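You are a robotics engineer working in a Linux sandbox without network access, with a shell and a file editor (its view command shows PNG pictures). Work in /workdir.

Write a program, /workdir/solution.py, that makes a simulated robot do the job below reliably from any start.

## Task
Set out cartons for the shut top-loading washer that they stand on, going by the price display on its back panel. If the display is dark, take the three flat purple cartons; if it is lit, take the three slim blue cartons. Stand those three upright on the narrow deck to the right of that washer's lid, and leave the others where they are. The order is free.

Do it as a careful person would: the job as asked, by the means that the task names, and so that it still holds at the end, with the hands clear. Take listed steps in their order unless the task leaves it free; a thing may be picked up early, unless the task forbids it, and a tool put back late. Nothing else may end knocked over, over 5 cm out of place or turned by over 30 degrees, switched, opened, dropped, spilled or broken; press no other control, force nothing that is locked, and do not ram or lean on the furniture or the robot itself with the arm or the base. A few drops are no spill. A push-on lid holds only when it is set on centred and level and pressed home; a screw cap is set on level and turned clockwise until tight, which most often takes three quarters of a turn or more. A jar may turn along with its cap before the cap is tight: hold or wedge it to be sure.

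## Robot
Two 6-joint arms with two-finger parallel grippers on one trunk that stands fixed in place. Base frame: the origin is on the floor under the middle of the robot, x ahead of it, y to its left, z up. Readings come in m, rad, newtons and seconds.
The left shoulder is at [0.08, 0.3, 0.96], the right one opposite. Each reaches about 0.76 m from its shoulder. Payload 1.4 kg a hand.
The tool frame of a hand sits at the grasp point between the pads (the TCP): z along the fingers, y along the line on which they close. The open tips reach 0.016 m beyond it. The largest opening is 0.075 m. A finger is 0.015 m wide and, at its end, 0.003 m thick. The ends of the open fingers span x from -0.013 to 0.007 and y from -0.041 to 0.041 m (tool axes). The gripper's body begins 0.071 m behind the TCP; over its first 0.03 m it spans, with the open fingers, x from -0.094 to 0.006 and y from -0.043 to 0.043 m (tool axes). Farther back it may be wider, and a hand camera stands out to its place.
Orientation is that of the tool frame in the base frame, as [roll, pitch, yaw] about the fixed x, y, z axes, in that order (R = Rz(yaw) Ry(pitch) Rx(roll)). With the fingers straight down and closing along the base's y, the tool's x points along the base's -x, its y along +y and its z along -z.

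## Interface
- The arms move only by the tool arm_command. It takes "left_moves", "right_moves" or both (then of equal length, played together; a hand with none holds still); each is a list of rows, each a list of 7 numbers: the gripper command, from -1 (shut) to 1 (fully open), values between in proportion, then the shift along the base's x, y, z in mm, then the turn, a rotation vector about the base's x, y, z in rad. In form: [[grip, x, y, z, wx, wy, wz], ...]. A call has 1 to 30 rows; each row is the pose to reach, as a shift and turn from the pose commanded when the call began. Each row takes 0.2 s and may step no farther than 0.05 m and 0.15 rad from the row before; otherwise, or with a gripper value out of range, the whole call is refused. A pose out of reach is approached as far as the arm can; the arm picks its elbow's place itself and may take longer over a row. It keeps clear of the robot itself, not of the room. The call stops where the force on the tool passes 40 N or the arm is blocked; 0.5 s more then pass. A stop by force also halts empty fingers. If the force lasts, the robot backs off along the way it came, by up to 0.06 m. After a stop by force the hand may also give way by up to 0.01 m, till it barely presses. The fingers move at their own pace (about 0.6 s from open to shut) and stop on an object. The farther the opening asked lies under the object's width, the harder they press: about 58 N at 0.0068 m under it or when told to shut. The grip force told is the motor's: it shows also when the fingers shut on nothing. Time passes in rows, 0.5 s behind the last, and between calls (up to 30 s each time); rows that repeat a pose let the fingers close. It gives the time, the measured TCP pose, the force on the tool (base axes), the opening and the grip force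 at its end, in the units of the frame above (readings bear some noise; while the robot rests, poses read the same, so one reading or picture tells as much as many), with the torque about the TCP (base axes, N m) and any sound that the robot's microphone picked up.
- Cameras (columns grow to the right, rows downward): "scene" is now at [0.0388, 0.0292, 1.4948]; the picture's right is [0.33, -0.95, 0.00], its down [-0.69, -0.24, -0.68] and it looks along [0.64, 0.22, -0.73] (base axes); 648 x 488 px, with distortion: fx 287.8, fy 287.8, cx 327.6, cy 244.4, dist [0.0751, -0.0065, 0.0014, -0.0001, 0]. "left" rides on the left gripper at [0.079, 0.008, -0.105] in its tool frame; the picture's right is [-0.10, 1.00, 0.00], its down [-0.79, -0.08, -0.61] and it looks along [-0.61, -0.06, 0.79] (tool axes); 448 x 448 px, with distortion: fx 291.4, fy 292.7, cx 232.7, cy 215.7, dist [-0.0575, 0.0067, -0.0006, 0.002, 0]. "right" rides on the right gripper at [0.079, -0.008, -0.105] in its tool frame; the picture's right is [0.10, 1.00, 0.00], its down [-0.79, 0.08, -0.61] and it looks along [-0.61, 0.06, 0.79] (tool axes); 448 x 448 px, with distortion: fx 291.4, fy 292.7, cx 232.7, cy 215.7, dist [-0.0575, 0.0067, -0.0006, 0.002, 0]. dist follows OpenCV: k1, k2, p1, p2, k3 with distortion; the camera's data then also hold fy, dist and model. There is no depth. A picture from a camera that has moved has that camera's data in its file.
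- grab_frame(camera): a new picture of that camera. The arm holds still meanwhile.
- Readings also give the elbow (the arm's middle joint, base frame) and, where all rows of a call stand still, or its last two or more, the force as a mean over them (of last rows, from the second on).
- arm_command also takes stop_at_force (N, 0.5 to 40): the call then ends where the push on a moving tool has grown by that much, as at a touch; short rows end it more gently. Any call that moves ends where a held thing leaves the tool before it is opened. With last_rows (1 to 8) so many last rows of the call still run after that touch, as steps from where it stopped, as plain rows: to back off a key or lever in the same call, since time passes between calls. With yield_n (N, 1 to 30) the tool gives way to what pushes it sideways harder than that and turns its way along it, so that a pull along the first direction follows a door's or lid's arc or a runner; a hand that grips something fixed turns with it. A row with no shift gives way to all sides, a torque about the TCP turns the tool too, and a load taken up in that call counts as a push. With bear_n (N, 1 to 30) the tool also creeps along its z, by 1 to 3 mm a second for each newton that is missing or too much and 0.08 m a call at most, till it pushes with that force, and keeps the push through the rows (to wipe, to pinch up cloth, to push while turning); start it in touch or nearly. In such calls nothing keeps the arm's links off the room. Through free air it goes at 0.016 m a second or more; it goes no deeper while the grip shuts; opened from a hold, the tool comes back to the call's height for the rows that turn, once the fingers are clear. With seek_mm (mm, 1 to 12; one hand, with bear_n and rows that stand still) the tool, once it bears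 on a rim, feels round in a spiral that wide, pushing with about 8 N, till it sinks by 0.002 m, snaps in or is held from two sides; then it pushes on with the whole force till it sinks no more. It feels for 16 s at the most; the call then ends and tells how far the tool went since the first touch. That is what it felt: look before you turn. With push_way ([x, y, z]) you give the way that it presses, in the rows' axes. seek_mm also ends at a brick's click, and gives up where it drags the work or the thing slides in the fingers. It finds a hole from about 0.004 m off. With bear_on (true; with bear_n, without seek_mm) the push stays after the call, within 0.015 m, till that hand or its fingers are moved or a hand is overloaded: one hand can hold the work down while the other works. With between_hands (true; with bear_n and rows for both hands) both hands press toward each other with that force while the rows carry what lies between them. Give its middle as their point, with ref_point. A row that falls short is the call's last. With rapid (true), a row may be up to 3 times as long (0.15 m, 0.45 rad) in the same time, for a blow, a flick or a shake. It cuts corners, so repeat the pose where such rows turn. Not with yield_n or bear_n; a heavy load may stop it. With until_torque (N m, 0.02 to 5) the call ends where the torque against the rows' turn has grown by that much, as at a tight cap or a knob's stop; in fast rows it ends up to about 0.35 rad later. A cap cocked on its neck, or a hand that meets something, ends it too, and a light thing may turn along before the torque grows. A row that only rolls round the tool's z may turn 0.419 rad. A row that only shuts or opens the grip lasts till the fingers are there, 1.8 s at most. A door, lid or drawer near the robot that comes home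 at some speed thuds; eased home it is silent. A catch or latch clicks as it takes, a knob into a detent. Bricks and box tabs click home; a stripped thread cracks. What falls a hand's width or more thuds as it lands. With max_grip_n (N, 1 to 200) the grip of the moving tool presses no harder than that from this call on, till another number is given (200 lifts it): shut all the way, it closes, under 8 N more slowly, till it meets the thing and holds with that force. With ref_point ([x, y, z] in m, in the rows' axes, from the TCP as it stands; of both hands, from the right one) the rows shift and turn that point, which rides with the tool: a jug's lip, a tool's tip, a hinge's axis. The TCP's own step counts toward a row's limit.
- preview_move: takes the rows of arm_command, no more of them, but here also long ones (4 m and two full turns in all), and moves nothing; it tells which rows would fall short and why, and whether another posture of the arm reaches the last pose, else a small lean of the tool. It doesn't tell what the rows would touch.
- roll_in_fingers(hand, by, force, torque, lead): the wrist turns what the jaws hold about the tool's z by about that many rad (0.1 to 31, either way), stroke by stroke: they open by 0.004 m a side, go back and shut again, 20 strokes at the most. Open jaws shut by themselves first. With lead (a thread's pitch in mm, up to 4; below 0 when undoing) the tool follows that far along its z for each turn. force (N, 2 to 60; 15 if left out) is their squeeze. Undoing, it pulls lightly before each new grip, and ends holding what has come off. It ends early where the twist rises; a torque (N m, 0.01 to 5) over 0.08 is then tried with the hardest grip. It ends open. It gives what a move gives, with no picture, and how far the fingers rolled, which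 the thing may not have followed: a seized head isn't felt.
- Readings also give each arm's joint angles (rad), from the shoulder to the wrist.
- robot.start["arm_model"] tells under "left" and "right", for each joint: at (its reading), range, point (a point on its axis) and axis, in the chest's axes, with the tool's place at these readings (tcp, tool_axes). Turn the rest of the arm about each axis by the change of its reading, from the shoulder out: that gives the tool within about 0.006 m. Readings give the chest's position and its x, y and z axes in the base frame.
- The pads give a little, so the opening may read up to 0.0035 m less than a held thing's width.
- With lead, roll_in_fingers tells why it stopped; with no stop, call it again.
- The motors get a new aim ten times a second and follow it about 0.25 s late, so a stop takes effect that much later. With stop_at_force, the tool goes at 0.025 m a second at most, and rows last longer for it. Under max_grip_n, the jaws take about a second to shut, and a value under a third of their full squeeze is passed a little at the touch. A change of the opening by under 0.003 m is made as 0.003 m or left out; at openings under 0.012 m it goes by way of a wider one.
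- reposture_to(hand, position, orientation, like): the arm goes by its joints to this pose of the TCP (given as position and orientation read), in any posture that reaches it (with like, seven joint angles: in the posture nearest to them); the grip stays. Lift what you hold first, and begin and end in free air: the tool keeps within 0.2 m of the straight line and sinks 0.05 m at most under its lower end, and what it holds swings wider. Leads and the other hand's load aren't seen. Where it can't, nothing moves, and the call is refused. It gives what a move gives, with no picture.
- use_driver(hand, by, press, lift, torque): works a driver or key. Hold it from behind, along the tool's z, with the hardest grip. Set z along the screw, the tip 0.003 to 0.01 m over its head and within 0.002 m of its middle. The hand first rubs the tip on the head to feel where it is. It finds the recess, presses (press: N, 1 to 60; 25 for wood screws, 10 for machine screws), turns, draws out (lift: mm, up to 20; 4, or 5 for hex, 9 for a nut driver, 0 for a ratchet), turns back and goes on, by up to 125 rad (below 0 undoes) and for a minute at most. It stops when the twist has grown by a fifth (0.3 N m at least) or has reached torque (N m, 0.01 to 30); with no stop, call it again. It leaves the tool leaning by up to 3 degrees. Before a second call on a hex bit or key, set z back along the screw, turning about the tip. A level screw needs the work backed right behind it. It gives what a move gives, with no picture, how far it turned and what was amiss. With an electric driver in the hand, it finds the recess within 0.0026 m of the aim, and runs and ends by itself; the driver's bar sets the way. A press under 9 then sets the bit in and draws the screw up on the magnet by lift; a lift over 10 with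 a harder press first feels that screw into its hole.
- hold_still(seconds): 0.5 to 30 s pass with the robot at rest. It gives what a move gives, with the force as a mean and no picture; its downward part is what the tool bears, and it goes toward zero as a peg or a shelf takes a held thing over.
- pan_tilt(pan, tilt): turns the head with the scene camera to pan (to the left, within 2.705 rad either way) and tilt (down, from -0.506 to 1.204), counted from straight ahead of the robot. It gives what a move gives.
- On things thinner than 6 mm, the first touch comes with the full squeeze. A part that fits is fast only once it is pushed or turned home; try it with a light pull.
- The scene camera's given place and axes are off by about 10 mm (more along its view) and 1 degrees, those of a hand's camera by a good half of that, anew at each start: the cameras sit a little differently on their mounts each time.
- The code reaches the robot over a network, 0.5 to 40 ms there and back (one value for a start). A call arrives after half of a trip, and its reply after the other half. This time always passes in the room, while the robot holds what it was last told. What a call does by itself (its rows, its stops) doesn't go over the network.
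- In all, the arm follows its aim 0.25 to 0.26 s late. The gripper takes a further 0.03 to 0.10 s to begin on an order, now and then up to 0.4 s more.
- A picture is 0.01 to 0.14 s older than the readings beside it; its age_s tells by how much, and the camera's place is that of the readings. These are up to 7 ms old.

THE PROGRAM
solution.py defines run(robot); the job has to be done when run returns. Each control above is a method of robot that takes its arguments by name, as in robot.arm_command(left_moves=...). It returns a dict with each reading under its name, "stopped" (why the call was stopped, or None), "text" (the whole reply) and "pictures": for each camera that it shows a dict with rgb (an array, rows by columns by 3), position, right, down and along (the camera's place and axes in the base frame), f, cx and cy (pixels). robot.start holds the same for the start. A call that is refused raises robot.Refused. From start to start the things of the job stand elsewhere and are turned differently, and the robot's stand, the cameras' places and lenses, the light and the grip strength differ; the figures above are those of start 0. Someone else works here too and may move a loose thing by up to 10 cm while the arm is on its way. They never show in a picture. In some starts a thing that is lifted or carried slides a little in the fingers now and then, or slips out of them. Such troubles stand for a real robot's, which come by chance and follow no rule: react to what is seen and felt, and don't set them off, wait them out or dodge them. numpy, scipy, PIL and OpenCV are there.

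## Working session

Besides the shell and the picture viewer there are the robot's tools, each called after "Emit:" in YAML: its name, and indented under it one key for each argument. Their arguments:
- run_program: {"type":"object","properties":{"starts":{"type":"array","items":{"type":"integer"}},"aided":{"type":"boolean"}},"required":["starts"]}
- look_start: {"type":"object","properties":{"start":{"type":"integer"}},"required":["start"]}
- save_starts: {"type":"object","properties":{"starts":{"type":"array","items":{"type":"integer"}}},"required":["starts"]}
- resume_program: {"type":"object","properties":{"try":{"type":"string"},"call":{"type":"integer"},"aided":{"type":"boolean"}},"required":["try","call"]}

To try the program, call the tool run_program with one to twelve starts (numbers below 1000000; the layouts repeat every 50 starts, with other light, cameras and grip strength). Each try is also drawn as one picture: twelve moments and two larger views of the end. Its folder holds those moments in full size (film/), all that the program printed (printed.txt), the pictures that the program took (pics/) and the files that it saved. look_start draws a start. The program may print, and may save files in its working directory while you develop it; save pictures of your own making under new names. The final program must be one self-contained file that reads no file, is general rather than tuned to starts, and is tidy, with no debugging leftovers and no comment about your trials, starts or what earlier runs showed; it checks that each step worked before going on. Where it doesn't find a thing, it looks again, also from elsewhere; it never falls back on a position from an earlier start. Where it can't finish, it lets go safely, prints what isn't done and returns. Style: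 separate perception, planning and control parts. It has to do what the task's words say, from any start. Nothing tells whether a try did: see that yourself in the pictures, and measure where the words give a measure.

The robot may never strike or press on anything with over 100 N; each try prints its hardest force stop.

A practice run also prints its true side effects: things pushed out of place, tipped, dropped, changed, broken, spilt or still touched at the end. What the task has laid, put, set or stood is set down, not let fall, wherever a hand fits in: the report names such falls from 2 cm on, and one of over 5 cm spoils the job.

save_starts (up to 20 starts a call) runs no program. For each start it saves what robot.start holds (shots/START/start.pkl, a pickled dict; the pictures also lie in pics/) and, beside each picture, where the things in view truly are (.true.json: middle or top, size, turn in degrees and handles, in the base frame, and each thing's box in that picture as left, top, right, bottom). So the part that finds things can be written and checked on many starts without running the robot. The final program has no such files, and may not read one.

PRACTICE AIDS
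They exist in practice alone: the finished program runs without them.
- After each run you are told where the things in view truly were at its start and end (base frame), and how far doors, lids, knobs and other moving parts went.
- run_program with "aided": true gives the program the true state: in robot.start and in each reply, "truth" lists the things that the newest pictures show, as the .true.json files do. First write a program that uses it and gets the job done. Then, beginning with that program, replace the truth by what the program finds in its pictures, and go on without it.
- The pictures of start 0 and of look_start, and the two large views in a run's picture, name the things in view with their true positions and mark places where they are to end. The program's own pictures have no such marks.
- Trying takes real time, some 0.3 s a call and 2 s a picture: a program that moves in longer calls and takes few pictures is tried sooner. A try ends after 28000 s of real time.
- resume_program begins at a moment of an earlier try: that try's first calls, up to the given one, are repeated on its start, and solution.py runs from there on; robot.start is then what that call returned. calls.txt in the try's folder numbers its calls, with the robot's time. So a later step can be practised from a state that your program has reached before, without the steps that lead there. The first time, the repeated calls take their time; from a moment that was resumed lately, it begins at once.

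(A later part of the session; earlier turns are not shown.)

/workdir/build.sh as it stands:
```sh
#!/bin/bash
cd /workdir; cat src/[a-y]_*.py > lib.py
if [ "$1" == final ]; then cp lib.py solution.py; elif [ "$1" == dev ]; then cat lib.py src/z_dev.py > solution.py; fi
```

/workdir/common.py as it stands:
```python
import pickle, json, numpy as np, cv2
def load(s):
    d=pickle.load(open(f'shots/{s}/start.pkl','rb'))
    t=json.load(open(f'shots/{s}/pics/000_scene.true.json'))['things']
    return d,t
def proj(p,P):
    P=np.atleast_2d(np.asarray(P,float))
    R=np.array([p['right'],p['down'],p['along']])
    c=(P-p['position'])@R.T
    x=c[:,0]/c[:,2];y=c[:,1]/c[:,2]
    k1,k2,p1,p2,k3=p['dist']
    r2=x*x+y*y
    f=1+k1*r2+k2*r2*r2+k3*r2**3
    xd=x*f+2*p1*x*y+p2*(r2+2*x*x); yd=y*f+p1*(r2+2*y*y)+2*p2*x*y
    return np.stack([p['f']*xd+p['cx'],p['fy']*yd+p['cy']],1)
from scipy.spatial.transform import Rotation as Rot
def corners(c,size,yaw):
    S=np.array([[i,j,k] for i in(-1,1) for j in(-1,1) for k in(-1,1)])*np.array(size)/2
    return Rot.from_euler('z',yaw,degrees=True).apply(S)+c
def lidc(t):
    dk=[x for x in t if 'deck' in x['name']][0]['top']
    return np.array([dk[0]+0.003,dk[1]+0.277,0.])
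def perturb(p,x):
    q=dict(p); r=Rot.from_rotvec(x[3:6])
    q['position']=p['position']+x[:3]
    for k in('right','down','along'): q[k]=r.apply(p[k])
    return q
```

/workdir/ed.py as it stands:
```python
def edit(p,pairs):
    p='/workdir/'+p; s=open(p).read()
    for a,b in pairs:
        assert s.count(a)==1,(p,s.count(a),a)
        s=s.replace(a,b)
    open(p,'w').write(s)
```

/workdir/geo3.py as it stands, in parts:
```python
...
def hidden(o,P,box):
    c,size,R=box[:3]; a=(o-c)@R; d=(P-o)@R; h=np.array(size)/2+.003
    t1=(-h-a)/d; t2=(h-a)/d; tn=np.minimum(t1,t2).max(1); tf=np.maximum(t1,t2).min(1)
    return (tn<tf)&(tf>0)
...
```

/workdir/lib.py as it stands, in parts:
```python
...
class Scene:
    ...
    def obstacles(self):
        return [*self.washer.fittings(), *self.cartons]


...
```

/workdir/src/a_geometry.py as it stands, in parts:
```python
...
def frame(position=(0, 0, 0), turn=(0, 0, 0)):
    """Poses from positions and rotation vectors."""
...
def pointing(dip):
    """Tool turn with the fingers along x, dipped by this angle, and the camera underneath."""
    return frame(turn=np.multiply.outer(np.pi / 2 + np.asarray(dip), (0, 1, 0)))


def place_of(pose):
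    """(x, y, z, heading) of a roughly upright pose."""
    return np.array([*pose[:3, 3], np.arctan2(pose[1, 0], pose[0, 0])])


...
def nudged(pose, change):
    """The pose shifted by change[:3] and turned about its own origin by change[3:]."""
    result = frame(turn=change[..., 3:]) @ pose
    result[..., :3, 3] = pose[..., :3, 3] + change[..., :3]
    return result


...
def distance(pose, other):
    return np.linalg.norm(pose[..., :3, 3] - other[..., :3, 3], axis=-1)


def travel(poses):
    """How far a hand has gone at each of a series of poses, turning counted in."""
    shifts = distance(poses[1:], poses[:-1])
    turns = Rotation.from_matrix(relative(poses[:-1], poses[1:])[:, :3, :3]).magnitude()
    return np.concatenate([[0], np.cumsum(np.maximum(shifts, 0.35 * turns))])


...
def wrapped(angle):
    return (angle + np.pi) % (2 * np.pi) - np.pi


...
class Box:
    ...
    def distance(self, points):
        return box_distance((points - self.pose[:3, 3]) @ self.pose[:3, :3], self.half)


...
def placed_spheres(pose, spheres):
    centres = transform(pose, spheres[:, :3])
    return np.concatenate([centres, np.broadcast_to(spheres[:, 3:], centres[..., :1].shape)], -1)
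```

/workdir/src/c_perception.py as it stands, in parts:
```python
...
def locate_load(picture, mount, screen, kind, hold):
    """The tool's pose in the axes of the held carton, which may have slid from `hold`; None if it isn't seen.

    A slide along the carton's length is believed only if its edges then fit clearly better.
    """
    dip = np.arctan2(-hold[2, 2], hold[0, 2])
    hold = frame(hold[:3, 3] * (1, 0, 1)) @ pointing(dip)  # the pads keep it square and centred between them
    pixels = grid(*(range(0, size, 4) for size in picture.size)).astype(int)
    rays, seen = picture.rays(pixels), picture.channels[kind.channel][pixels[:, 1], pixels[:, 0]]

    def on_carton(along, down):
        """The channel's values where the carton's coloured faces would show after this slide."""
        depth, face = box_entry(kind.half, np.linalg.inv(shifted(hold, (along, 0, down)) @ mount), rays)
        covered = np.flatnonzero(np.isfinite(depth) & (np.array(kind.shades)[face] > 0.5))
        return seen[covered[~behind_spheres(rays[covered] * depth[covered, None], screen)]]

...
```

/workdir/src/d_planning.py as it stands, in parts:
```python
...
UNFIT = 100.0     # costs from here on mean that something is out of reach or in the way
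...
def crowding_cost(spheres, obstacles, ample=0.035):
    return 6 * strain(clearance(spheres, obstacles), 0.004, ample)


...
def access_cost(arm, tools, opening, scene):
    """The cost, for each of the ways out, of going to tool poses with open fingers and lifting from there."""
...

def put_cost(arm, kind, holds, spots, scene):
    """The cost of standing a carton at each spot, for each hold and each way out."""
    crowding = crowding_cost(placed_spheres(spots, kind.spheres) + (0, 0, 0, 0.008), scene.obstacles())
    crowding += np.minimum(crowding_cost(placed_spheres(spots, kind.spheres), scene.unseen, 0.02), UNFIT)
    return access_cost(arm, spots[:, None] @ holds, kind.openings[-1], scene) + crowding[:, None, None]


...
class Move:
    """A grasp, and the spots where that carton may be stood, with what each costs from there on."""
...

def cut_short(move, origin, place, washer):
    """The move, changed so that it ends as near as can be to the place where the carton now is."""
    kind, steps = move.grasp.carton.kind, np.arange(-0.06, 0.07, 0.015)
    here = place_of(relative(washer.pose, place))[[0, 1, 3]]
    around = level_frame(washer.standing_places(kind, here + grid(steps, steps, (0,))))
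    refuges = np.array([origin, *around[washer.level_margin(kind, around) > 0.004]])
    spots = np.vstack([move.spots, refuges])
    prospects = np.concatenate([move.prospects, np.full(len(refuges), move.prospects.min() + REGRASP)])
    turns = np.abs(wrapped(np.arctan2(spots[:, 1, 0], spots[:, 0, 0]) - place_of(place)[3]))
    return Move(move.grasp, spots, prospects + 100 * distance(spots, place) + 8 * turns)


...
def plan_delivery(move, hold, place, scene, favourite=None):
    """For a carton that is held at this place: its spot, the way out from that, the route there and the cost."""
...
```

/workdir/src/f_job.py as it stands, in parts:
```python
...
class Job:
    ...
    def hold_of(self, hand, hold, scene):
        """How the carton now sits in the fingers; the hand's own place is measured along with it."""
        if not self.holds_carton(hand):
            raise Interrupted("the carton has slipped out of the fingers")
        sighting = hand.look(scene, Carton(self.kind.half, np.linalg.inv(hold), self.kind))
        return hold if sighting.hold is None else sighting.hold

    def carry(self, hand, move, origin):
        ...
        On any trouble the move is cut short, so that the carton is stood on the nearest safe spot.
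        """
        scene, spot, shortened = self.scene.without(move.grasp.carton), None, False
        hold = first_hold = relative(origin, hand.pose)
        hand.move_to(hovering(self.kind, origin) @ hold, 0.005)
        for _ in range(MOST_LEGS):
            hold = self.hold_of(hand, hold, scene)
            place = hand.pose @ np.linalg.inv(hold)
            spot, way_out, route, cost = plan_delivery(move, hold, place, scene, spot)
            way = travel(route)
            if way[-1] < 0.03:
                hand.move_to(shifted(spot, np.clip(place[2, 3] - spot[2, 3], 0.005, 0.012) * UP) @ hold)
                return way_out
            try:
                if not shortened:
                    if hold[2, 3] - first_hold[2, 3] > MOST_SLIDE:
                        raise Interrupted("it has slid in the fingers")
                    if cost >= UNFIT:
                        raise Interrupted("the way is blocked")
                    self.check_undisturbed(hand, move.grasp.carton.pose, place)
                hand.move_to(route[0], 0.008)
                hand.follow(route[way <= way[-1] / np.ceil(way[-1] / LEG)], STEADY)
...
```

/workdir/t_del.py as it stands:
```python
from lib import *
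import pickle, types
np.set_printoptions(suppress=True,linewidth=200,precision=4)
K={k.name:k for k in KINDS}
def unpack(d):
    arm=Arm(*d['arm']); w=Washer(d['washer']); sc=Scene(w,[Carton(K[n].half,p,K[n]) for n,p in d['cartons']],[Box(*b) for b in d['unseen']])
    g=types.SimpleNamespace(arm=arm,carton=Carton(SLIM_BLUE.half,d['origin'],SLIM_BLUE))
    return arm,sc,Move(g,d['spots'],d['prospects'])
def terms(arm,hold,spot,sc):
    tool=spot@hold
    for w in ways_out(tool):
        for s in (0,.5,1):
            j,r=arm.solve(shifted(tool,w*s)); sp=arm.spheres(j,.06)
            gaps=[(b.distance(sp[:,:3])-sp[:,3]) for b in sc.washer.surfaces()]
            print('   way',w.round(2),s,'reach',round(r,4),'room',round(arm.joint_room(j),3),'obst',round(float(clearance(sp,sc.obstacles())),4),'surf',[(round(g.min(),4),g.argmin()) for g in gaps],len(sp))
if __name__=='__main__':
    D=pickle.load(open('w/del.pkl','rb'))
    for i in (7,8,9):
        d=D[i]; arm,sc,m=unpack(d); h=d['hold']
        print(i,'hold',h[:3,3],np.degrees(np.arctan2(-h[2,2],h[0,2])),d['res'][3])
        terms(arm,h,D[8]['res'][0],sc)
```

```bash
cd /workdir && for r in 016_start36 018_start233 017_start140; do echo == $r; cat runs/$r/printed.txt; grep -B9 -A16 "CUT SHORT" runs/$r/trace.txt | grep -v truth | cut -c1-150; done
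```

```text
== 016_start36
The display is lit: the slim blue cartons are wanted.
Setting the carton down on the way: the way is blocked.
Done: the three cartons stand on the deck.
survey 82 ['[620, -123, 973]-30', '[761, -118, 973]17', '[702, 128, 984]-88'] 6 margins [19, 28]
MOVE left [702, 128, 984]-88 dip 10 skew 30 open 0.075  cost 12.6 to deck
  look 87 OK 0 [-3  9  3] [-0.9  0.3  0.4] 40/43 40/41 0/0 149/169 11/15 0/0 0/0 [[-2, -1, 1], [3, -2, 1]]
  look 91 OK 0 [-3  1 -3] [-0.3  0.2  0.1] 18/24 0/2 0/0 152/184 0/10 0/37 0/0 [[-2, 0, 1]]
  fingers 93 0 -> 0.0351 [702, 146, 1021]-57
  look 95 OK 0 [ 4 -4  0] [ 0.4 -0.3  0.4] 29/34 0/0 0/0 18/25 0/0 0/0 87/100 held
  est 95 [717, 122, 995]-57 tilt [ 0. -2.] hold [-24.  -1.  38.] w 0.0351
  plan [518, -120, 973]-60 cost 468.9
  CUT SHORT
  look 96 OK 0 [ 1  0 -1] [ 0.  -0.2  0.2] 28/34 0/0 0/0 13/22 0/0 0/0 83/101 held
  est 96 [718, 122, 994]-57 tilt [ 0. -2.] hold [-24.  -1.  38.] w 0.0351
  plan [672, 137, 984]-57 cost 15.2
  look 98 OK 1 [-4 -3  3] [ 0.2  0.7 -0.3] 32/36 56/57 63/66 19/29 0/0 0/0 84/102 held
  est 98 [668, 136, 1000]-57 tilt [-1. -1.] hold [-24.  -1.  37.] w 0.0351
  plan [672, 137, 984]-57 cost 9.5
  lowered 105 [658, 156, 1023]-56 F [0.3, -1.9, 1.8, 2.1, 0.9]
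  fingers 107 0.06 -> 0.0594 [658, 156, 1022]-56
survey 110 ['[620, -123, 973]-30', '[761, -118, 973]17', '[672, 139, 984]-54'] 5 margins [19, 28]
MOVE left [672, 139, 984]-54 dip 20 skew 5 open 0.075  cost 1.7 to deck
  look 115 OK 1 [3 5 2] [-0.2 -0.1 -0.8] 64/71 59/60 49/56 198/203 16/39 0/0 [[-1, 0, 1], [-2, -1, -2], [5, 1, -2]]
  look 118 OK 1 [-4  0 -1] [-0.   0.1  0.9] 33/37 42/42 61/66 112/113 7/42 0/0 [[-2, 1, 1], [-2, 0, -4], [0, 0, -3]]
  fingers 121 0 -> 0.0348 [661, 156, 1009]-52
== 018_start233
The display is lit: the slim blue cartons are wanted.
Setting the carton down on the way: the way is blocked.
Done: the three cartons stand on the deck.
survey 14 ['[655, -42, 984]116', '[565, 64, 984]-45', '[530, 169, 984]158'] 6 margins []
MOVE left [530, 169, 984]158 dip 30 skew 0 open 0.075  cost 0.0 to LID
  look 19 OK 1 [-3 -1 -3] [ 0.1 -0.   0.1] 162/182 0/0 143/171 102/107 9/17 19/31 21/68 [[2, 0, 3], [-1, 0, 1]]
  look 23 OK 0 [-1  1  1] [ 0.1  0.  -0.1] 108/122 0/0 91/96 106/110 2/8 23/30 30/78 [[-1, 0, 0], [-2, 1, 1]]
  fingers 25 0 -> 0.0343 [511, 177, 1011]-21
  look 28 OK 0 [ 0  0 -1] [0.  0.1 0.1] 116/128 0/0 107/112 3/9 23/29 31/78 85/108 held
  est 28 [528, 170, 1001]-21 tilt [ 1. -0.] hold [-19.   0.  26.] w 0.0343
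  plan [488, -53, 984]0 cost 337.1
  CUT SHORT
  look 29 OK 0 [0 0 0] [-0.  0. -0.] 115/128 0/0 106/112 6/11 20/29 29/78 88/109 held
  est 29 [528, 170, 1001]-21 tilt [ 0. -0.] hold [-19.   0.  26.] w 0.0343
  plan [543, 170, 984]-21 cost 14.8
  lowered 36 [528, 173, 1011]-21 F [2.1, 1.6, 1.7, 3.2, -0.7]
  fingers 38 0.06 -> 0.0601 [529, 174, 1010]-21
survey 41 ['[655, -42, 984]116', '[565, 64, 984]-45', '[547, 165, 984]158'] 6 margins []
MOVE left [547, 165, 984]158 dip 10 skew 0 open 0.075  cost 1.9 to LID
  look 46 OK 1 [ 1 -1  0] [ 0.  -0.2  0.1] 109/121 0/0 146/152 83/96 4/16 11/19 6/54 [[0, 0, -1], [-1, 0, 0]]
  look 48 OK 0 [0 1 0] [ 0.2  0.1 -0.3] 71/74 0/0 90/101 95/98 10/14 23/29 8/67 [[0, 0, 0], [-1, 1, 0]]
  fingers 50 0 -> 0.0343 [528, 173, 1024]-22
  look 53 OK 0 [ 2 -2 -1] [-0.   0.1 -0.2] 72/74 0/0 85/93 5/12 3/10 0/37 76/96 held
  est 53 [549, 163, 1002]-22 tilt [-0.  0.] hold [-21.   0.  38.] w 0.0343
  plan [488, -53, 984]0 cost 17.7
== 017_start140
The display is lit: the slim blue cartons are wanted.
Setting the carton down on the way: it has slid in the fingers.
Setting the carton down on the way: the way is blocked.
Not done: no way was found to bring the last 3 of the cartons to the deck.
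  fingers 23 0 -> 0.0348 [524, 59, 1010]9
  look 26 OK 0 [0 0 0] [-0.1 -0.  -0. ] 83/83 0/0 63/66 12/42 20/43 94/110 held
  est 26 [543, 63, 1000]8 tilt [ 0. -0.] hold [-19.  -2.  25.] w 0.0348
  plan [658, -120, 973]15 cost 16.7
  look 29 OK 0 [1 2 0] [ 0.3 -0.  -0.2] 121/127 0/0 0/0 16/36 25/63 86/90 held
  est 29 [540, -47, 984]12 tilt [1. 1.] hold [-14.  -0.  45.] w 0.0342
  plan [658, -120, 973]15 cost 15.6
  CUT SHORT
  look 30 OK 0 [0 0 0] [-0.  0. -0.] 121/127 0/0 0/0 16/36 23/64 84/90 held
  est 30 [540, -47, 984]12 tilt [1. 1.] hold [-14.  -0.  45.] w 0.0342
  plan [540, -77, 973]12 cost 19.8
  look 33 OK 0 [ 0  1 -1] [-0.  -0.2 -0.1] 120/126 0/0 0/0 22/48 15/47 88/91 held
  est 33 [540, -75, 1001]12 tilt [1. 0.] hold [-14.  -0.  44.] w 0.0342
  plan [540, -77, 973]12 cost 19.7
  lowered 40 [529, -78, 1015]12 F [-0.2, 1.0, 1.9, 2.3, 2.1]
  fingers 42 0.06 -> 0.0602 [529, -78, 1016]12
survey 45 ['[542, -76, 973]14', '[441, 168, 984]85', '[578, 249, 984]-100'] 5 margins []
MOVE left [542, -76, 973]14 dip 15 skew 0 open 0.075  cost 0.6 to deck
  look 50 OK 1 [ 6  1 -9] [1.7 0.  0. ] 108/118 105/109 0/0 0/0 41/74 11/48 [[1, 1, -1]]
  look 53 OK 1 [-2 -3  1] [ 0.  -0.1 -0.3] 83/88 97/100 0/0 0/0 38/90 1/30 [[-2, -1, -1]]
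  fingers 56 0 -> 0.0342 [521, -82, 1006]12
--
  plan [538, -120, 973]-90 cost 32.0
  look 65 OK 0 [ 1 -1 -3] [-0.1 -0.2  0.4] 109/109 0/0 0/0 0/0 0/0 79/99 held
  est 65 [490, -94, 993]-28 tilt [0. 0.] hold [-17.   0.  35.] w 0.0342
  plan [538, -120, 973]-90 cost 32.5
  look 68 OK 0 [ 0  2 -3] [-0.2 -0.5  0.1] 63/69 0/0 0/0 0/0 0/0 70/98 held
  est 68 [498, -98, 996]-49 tilt [1. 0.] hold [-16.   0.  35.] w 0.0342
  plan [538, -120, 973]-90 cost 187.7
  CUT SHORT
  look 69 OK 0 [ 0 -1  0] [ 0. -0.  0.] 64/69 0/0 0/0 0/0 0/0 73/100 held
  est 69 [498, -99, 996]-49 tilt [-1.  0.] hold [-17.   0.  34.] w 0.0342
  plan [498, -98, 973]-49 cost 20.3
  lowered 76 [489, -87, 1007]-49 F [2.6, 1.9, 1.7, 2.4, -0.1]
  fingers 78 0.06 -> 0.0602 [489, -87, 1007]-49
survey 81 ['[501, -99, 973]-49', '[441, 168, 984]84', '[578, 249, 984]-101'] 5 margins []
```

```bash
cd /workdir && export OMP_NUM_THREADS=1 && python3 - <<'E'
from ed import edit
edit('src/a_geometry.py',[
('''def place_of(pose):''','''def dip_of(tool):
    return np.arctan2(-tool[2, 2], tool[0, 2])


def place_of(pose):'''),
])
edit('src/c_perception.py',[
('''    dip = np.arctan2(-hold[2, 2], hold[0, 2])
    hold = frame(hold[:3, 3] * (1, 0, 1)) @ pointing(dip)  # the pads keep it square and centred between them
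''','''    hold = frame(hold[:3, 3] * (1, 0, 1)) @ pointing(dip_of(hold))  # the pads keep it square and centred
'''),
])
edit('src/d_planning.py',[
('''def cut_short(move, origin, place, washer):''','''def steep_enough(kind, hold):
    """The hold, dipped no less than the kind's own holds: the camera under the fingers needs the room."""
    least = min(map(dip_of, kind.holds))
    return nudged(hold, np.array([0, 0, 0, 0, max(least - dip_of(hold), 0), 0]))


def remoteness(spots, place):
    turns = np.abs(wrapped(np.arctan2(spots[:, 1, 0], spots[:, 0, 0]) - place_of(place)[3]))
    return 100 * distance(spots, place) + 8 * turns


def cut_short(move, origin, place, washer):'''),
('''    turns = np.abs(wrapped(np.arctan2(spots[:, 1, 0], spots[:, 0, 0]) - place_of(place)[3]))
    return Move(move.grasp, spots, prospects + 100 * distance(spots, place) + 8 * turns)
''','''    return Move(move.grasp, spots, prospects + remoteness(spots, place))


def last_resort(move, place, scene):
    """The move, left with only the nearest of its spots that have room for the carton, however awkward for the hand."""
    nearest = (remoteness(move.spots, place) + standing_cost(move.grasp.carton.kind, move.spots, scene)).argmin()
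    return Move(move.grasp, move.spots[[nearest]], move.prospects[[nearest]])
'''),
('''def put_cost(arm, kind, holds, spots, scene):
    """The cost of standing a carton at each spot, for each hold and each way out."""
    crowding = crowding_cost(placed_spheres(spots, kind.spheres) + (0, 0, 0, 0.008), scene.obstacles())
    crowding += np.minimum(crowding_cost(placed_spheres(spots, kind.spheres), scene.unseen, 0.02), UNFIT)
    return access_cost(arm, spots[:, None] @ holds, kind.openings[-1], scene) + crowding[:, None, None]
''','''def standing_cost(kind, spots, scene):
    """The cost of a carton's standing at each spot, close to other things or where something may lie hidden."""
    spheres = placed_spheres(spots, kind.spheres)
    return (crowding_cost(spheres + (0, 0, 0, 0.008), scene.obstacles())
            + np.minimum(crowding_cost(spheres, scene.unseen, 0.02), UNFIT))


def put_cost(arm, kind, holds, spots, scene):
    """The cost of standing a carton at each spot, for each hold and each way out."""
    return (access_cost(arm, spots[:, None] @ holds, kind.openings[-1], scene)
            + standing_cost(kind, spots, scene)[:, None, None])
'''),
])
edit('src/f_job.py',[
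('''        return hold if sighting.hold is None else sighting.hold
''','''        return hold if sighting.hold is None else steep_enough(self.kind, sighting.hold)
'''),
('''            spot, way_out, route, cost = plan_delivery(move, hold, place, scene, spot)
            way = travel(route)
''','''            spot, way_out, route, cost = plan_delivery(move, hold, place, scene, spot)
            if shortened and cost >= UNFIT:
                move = last_resort(move, place, scene)
                spot, way_out, route, cost = plan_delivery(move, hold, place, scene)
            way = travel(route)
'''),
])
E
./build.sh; timeout 550 python3 replay.py 019_start11047 2>&1 | cut -c1-190 | grep -A14 "PIC 110_left"
python3 - <<'E'
import sys; sys.path.insert(0,'/workdir')
from t_del import *
E
```

```text
   PIC 110_left.png
  look 4 OK 0 [ 2  5 -2] [ 0.2 -0.  -0.6] 41/50 81/84 36/36 0/0 0/0 89/110 held
  est 4 [587, 111, 999]-78 tilt [-2. -0.] hold [-26.  -0.  36.] w 0.0335
  plan [563, -21, 973]-90 cost 7.3
   PIC 111_scene.png
   PIC 114_left.png
  look 4 OK 0 [ 0 -1 -2] [0.3 0.  0.3] 40/40 85/104 58/58 0/0 0/0 85/109 held
  est 4 [563, -22, 997]-89 tilt [ 0. -1.] hold [-28.  -0.  38.] w 0.0335
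  plan [563, -21, 973]-90 cost 5.7
  lowered 4 [562, 14, 1032]-90 F []
  fingers 4 0.06 -> 0.06 [562, 14, 1032]-90
out of step: wants scene, next ['runs/019_start11047/pics/115_left.png']
```

```bash
cd /workdir && export OMP_NUM_THREADS=1 && sed 's/else steep_enough(self.kind, sighting.hold)/else sighting.hold/' lib.py > w/nofloor.py && timeout 550 python3 replay.py 019_start11047 w/nofloor.py 2>&1 | cut -c1-190 | grep -A16 "PIC 114_left"; nproc; cat t_plan.py | head -40
```

```text
   PIC 114_left.png
  look 4 OK 0 [ 0 -1 -2] [0.3 0.  0.3] 40/40 85/104 58/58 0/0 0/0 85/109 held
  est 4 [563, -19, 995]-89 tilt [-4. -1.] hold [-28.  -0.  38.] w 0.0335
  plan [563, -31, 973]30 cost 768.7
  CUT SHORT
   PIC 115_left.png
  look 4 OK 0 [ 0 -1  0] [ 0. -0.  0.] 40/40 89/104 58/58 0/0 0/0 91/111 held
  est 4 [563, -20, 995]-89 tilt [-4. -1.] hold [-28.  -0.  38.] w 0.0335
  plan [563, -31, 973]30 cost 784.2
  plan [563, -19, 973]-89 cost 730.7
  lowered 4 [562, 16, 1059]-89 F []
  fingers 4 0.06 -> 0.06 [562, 16, 1059]-89
out of step: wants scene, next ['runs/019_start11047/pics/119_left.png']
1
from lib import *
import common,time,sys,pickle,lib
np.set_printoptions(suppress=True,linewidth=200,precision=2)
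def true_scene(s):
    d,t=common.load(s); L=common.lidc(t); W=Washer(level_frame([*L,0]))
    C=[Carton(k.half,level_frame([*b['centre'],np.radians(b['yaw']+o)]),k) for b in t for n,k,o in(('dye',SLIM_BLUE,0),('dryer',FLAT_PURPLE,90)) if n in b['name']]
    return Scene(W,C,[])
def hd(T): return round(np.degrees(np.arctan2(-T[0,1],T[1,1])))
if __name__=='__main__':
  for s in map(int,sys.argv[1:]):
    sc=true_scene(s); arms=[Arm('left',1),Arm('right',-1)]; t0=time.time(); out=f'{s} L{sc.washer.pose[:2,3]}'
    for k in range(6):
        wait=[c for c in sc.cartons if c.kind is SLIM_BLUE and sc.washer.deck_margin(c.kind,c.pose)<0]
        if not wait: break
        tall=[c for c in sc.cartons if c.kind is SLIM_BLUE]
        sc=replace(sc,unseen=hidden_places(np.array([.04,.03,1.49]),wait) if len(sc.cartons)<6 else [])
        m=Planner(arms,sc,wait,REGRASP).best_move([])
        if m is None: out+=' NO PLAN'; break
        g=m.grasp; ar=sc.without(g.carton); spot,way,r,cc=plan_delivery(m,g.hold,g.tool@np.linalg.inv(g.hold),ar)
        _,cr=plan_reach(g.arm,parking_pose(g.arm),shifted(g.tool,g.way_out),g.opening,sc.obstacles()+sc.washer.surfaces())
        skew=(hd(g.tool)-hd(g.carton.pose)+90)%180-90; dip=round(np.degrees(np.arctan2(-g.hold[2,2],g.hold[0,2])))
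        pc=put_cost(g.arm,SLIM_BLUE,g.hold[None],spot[None],ar).min()
        out+=f' | {g.arm.name[0]} d{dip} sk{skew}{"n" if g.opening<.07 else ""}{"u" if g.way_out[2]>.069 and dip!=90 else ""} p{g.cost:.1f} {(1000*sc.washer.local(spot[:3,3])[:2]+(0,277)).round().astype(int)}{hd(spot)} q{pc:.1f} c{cc:.0f} h{1000*(r[:,2,3].max()-r[0,2,3]):.0f} r{cr:.0f}'
        sc=replace(sc,cartons=ar.cartons+[replace(g.carton,pose=spot)])
    print(out,f'{time.time()-t0:.0f}s',flush=True)
```

```bash
cd /workdir && export OMP_NUM_THREADS=1 && ./build.sh final && awk 'length>120{print FILENAME": "FNR": "length}' solution.py; python3 -m pyflakes solution.py 2>&1 | head; python3 -c "import solution"; cp solution.py w/final_v2.py; diff w/final_v1.py solution.py; timeout 500 python3 t_sim.py 3 47 1012 1021 2>&1 | cut -c1-200
```

```text
python3.13: No module named pyflakes
48a49,52
> def dip_of(tool):
>     return np.arctan2(-tool[2, 2], tool[0, 2])
> 
> 
897,898c901
<     dip = np.arctan2(-hold[2, 2], hold[0, 2])
<     hold = frame(hold[:3, 3] * (1, 0, 1)) @ pointing(dip)  # the pads keep it square and centred between them
---
>     hold = frame(hold[:3, 3] * (1, 0, 1)) @ pointing(dip_of(hold))  # the pads keep it square and centred
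1100a1104,1110
> def standing_cost(kind, spots, scene):
>     """The cost of a carton's standing at each spot, close to other things or where something may lie hidden."""
>     spheres = placed_spheres(spots, kind.spheres)
>     return (crowding_cost(spheres + (0, 0, 0, 0.008), scene.obstacles())
>             + np.minimum(crowding_cost(spheres, scene.unseen, 0.02), UNFIT))
> 
> 
1103,1105c1113,1114
<     crowding = crowding_cost(placed_spheres(spots, kind.spheres) + (0, 0, 0, 0.008), scene.obstacles())
<     crowding += np.minimum(crowding_cost(placed_spheres(spots, kind.spheres), scene.unseen, 0.02), UNFIT)
<     return access_cost(arm, spots[:, None] @ holds, kind.openings[-1], scene) + crowding[:, None, None]
---
>     return (access_cost(arm, spots[:, None] @ holds, kind.openings[-1], scene)
>             + standing_cost(kind, spots, scene)[:, None, None])
1155a1165,1175
> def steep_enough(kind, hold):
>     """The hold, dipped no less than the kind's own holds: the camera under the fingers needs the room."""
>     least = min(map(dip_of, kind.holds))
>     return nudged(hold, np.array([0, 0, 0, 0, max(least - dip_of(hold), 0), 0]))
> 
> 
> def remoteness(spots, place):
>     turns = np.abs(wrapped(np.arctan2(spots[:, 1, 0], spots[:, 0, 0]) - place_of(place)[3]))
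>     return 100 * distance(spots, place) + 8 * turns
> 
> 
1164,1165c1184,1190
<     turns = np.abs(wrapped(np.arctan2(spots[:, 1, 0], spots[:, 0, 0]) - place_of(place)[3]))
<     return Move(move.grasp, spots, prospects + 100 * distance(spots, place) + 8 * turns)
---
>     return Move(move.grasp, spots, prospects + remoteness(spots, place))
> 
> 
> def last_resort(move, place, scene):
>     """The move, left with only the nearest of its spots that have room for the carton, however awkward for the hand."""
>     nearest = (remoteness(move.spots, place) + standing_cost(move.grasp.carton.kind, move.spots, scene)).argmin()
>     return Move(move.grasp, move.spots[[nearest]], move.prospects[[nearest]])
1596c1621
<         return hold if sighting.hold is None else sighting.hold
---
>         return hold if sighting.hold is None else steep_enough(self.kind, sighting.hold)
1609a1635,1637
>             if shortened and cost >= UNFIT:
>                 move = last_resort(move, place, scene)
>                 spot, way_out, route, cost = plan_delivery(move, hold, place, scene)
3 OK |*r[-1,23]3 c9|*r[-143,31]-2 c19|Rr[-120,157]0 c30|r[100,0]15 c17|l[-50,157]0 c13|r[-20,0]60 c8 41s
47 OK |l[-140,-20]0 c17|l[120,0]-15 c20|l[-20,0]-75 c10 18s
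1012 OK |D|l[-120,117]0 c18|r[80,0]15 c8|l[-60,0]-15 c8|l[-160,0]-75 c10 32s
1021 OK |*r[100,0]0 c7|D|l[-40,-10]0 c8|l[-160,0]-90 c5 19s
```

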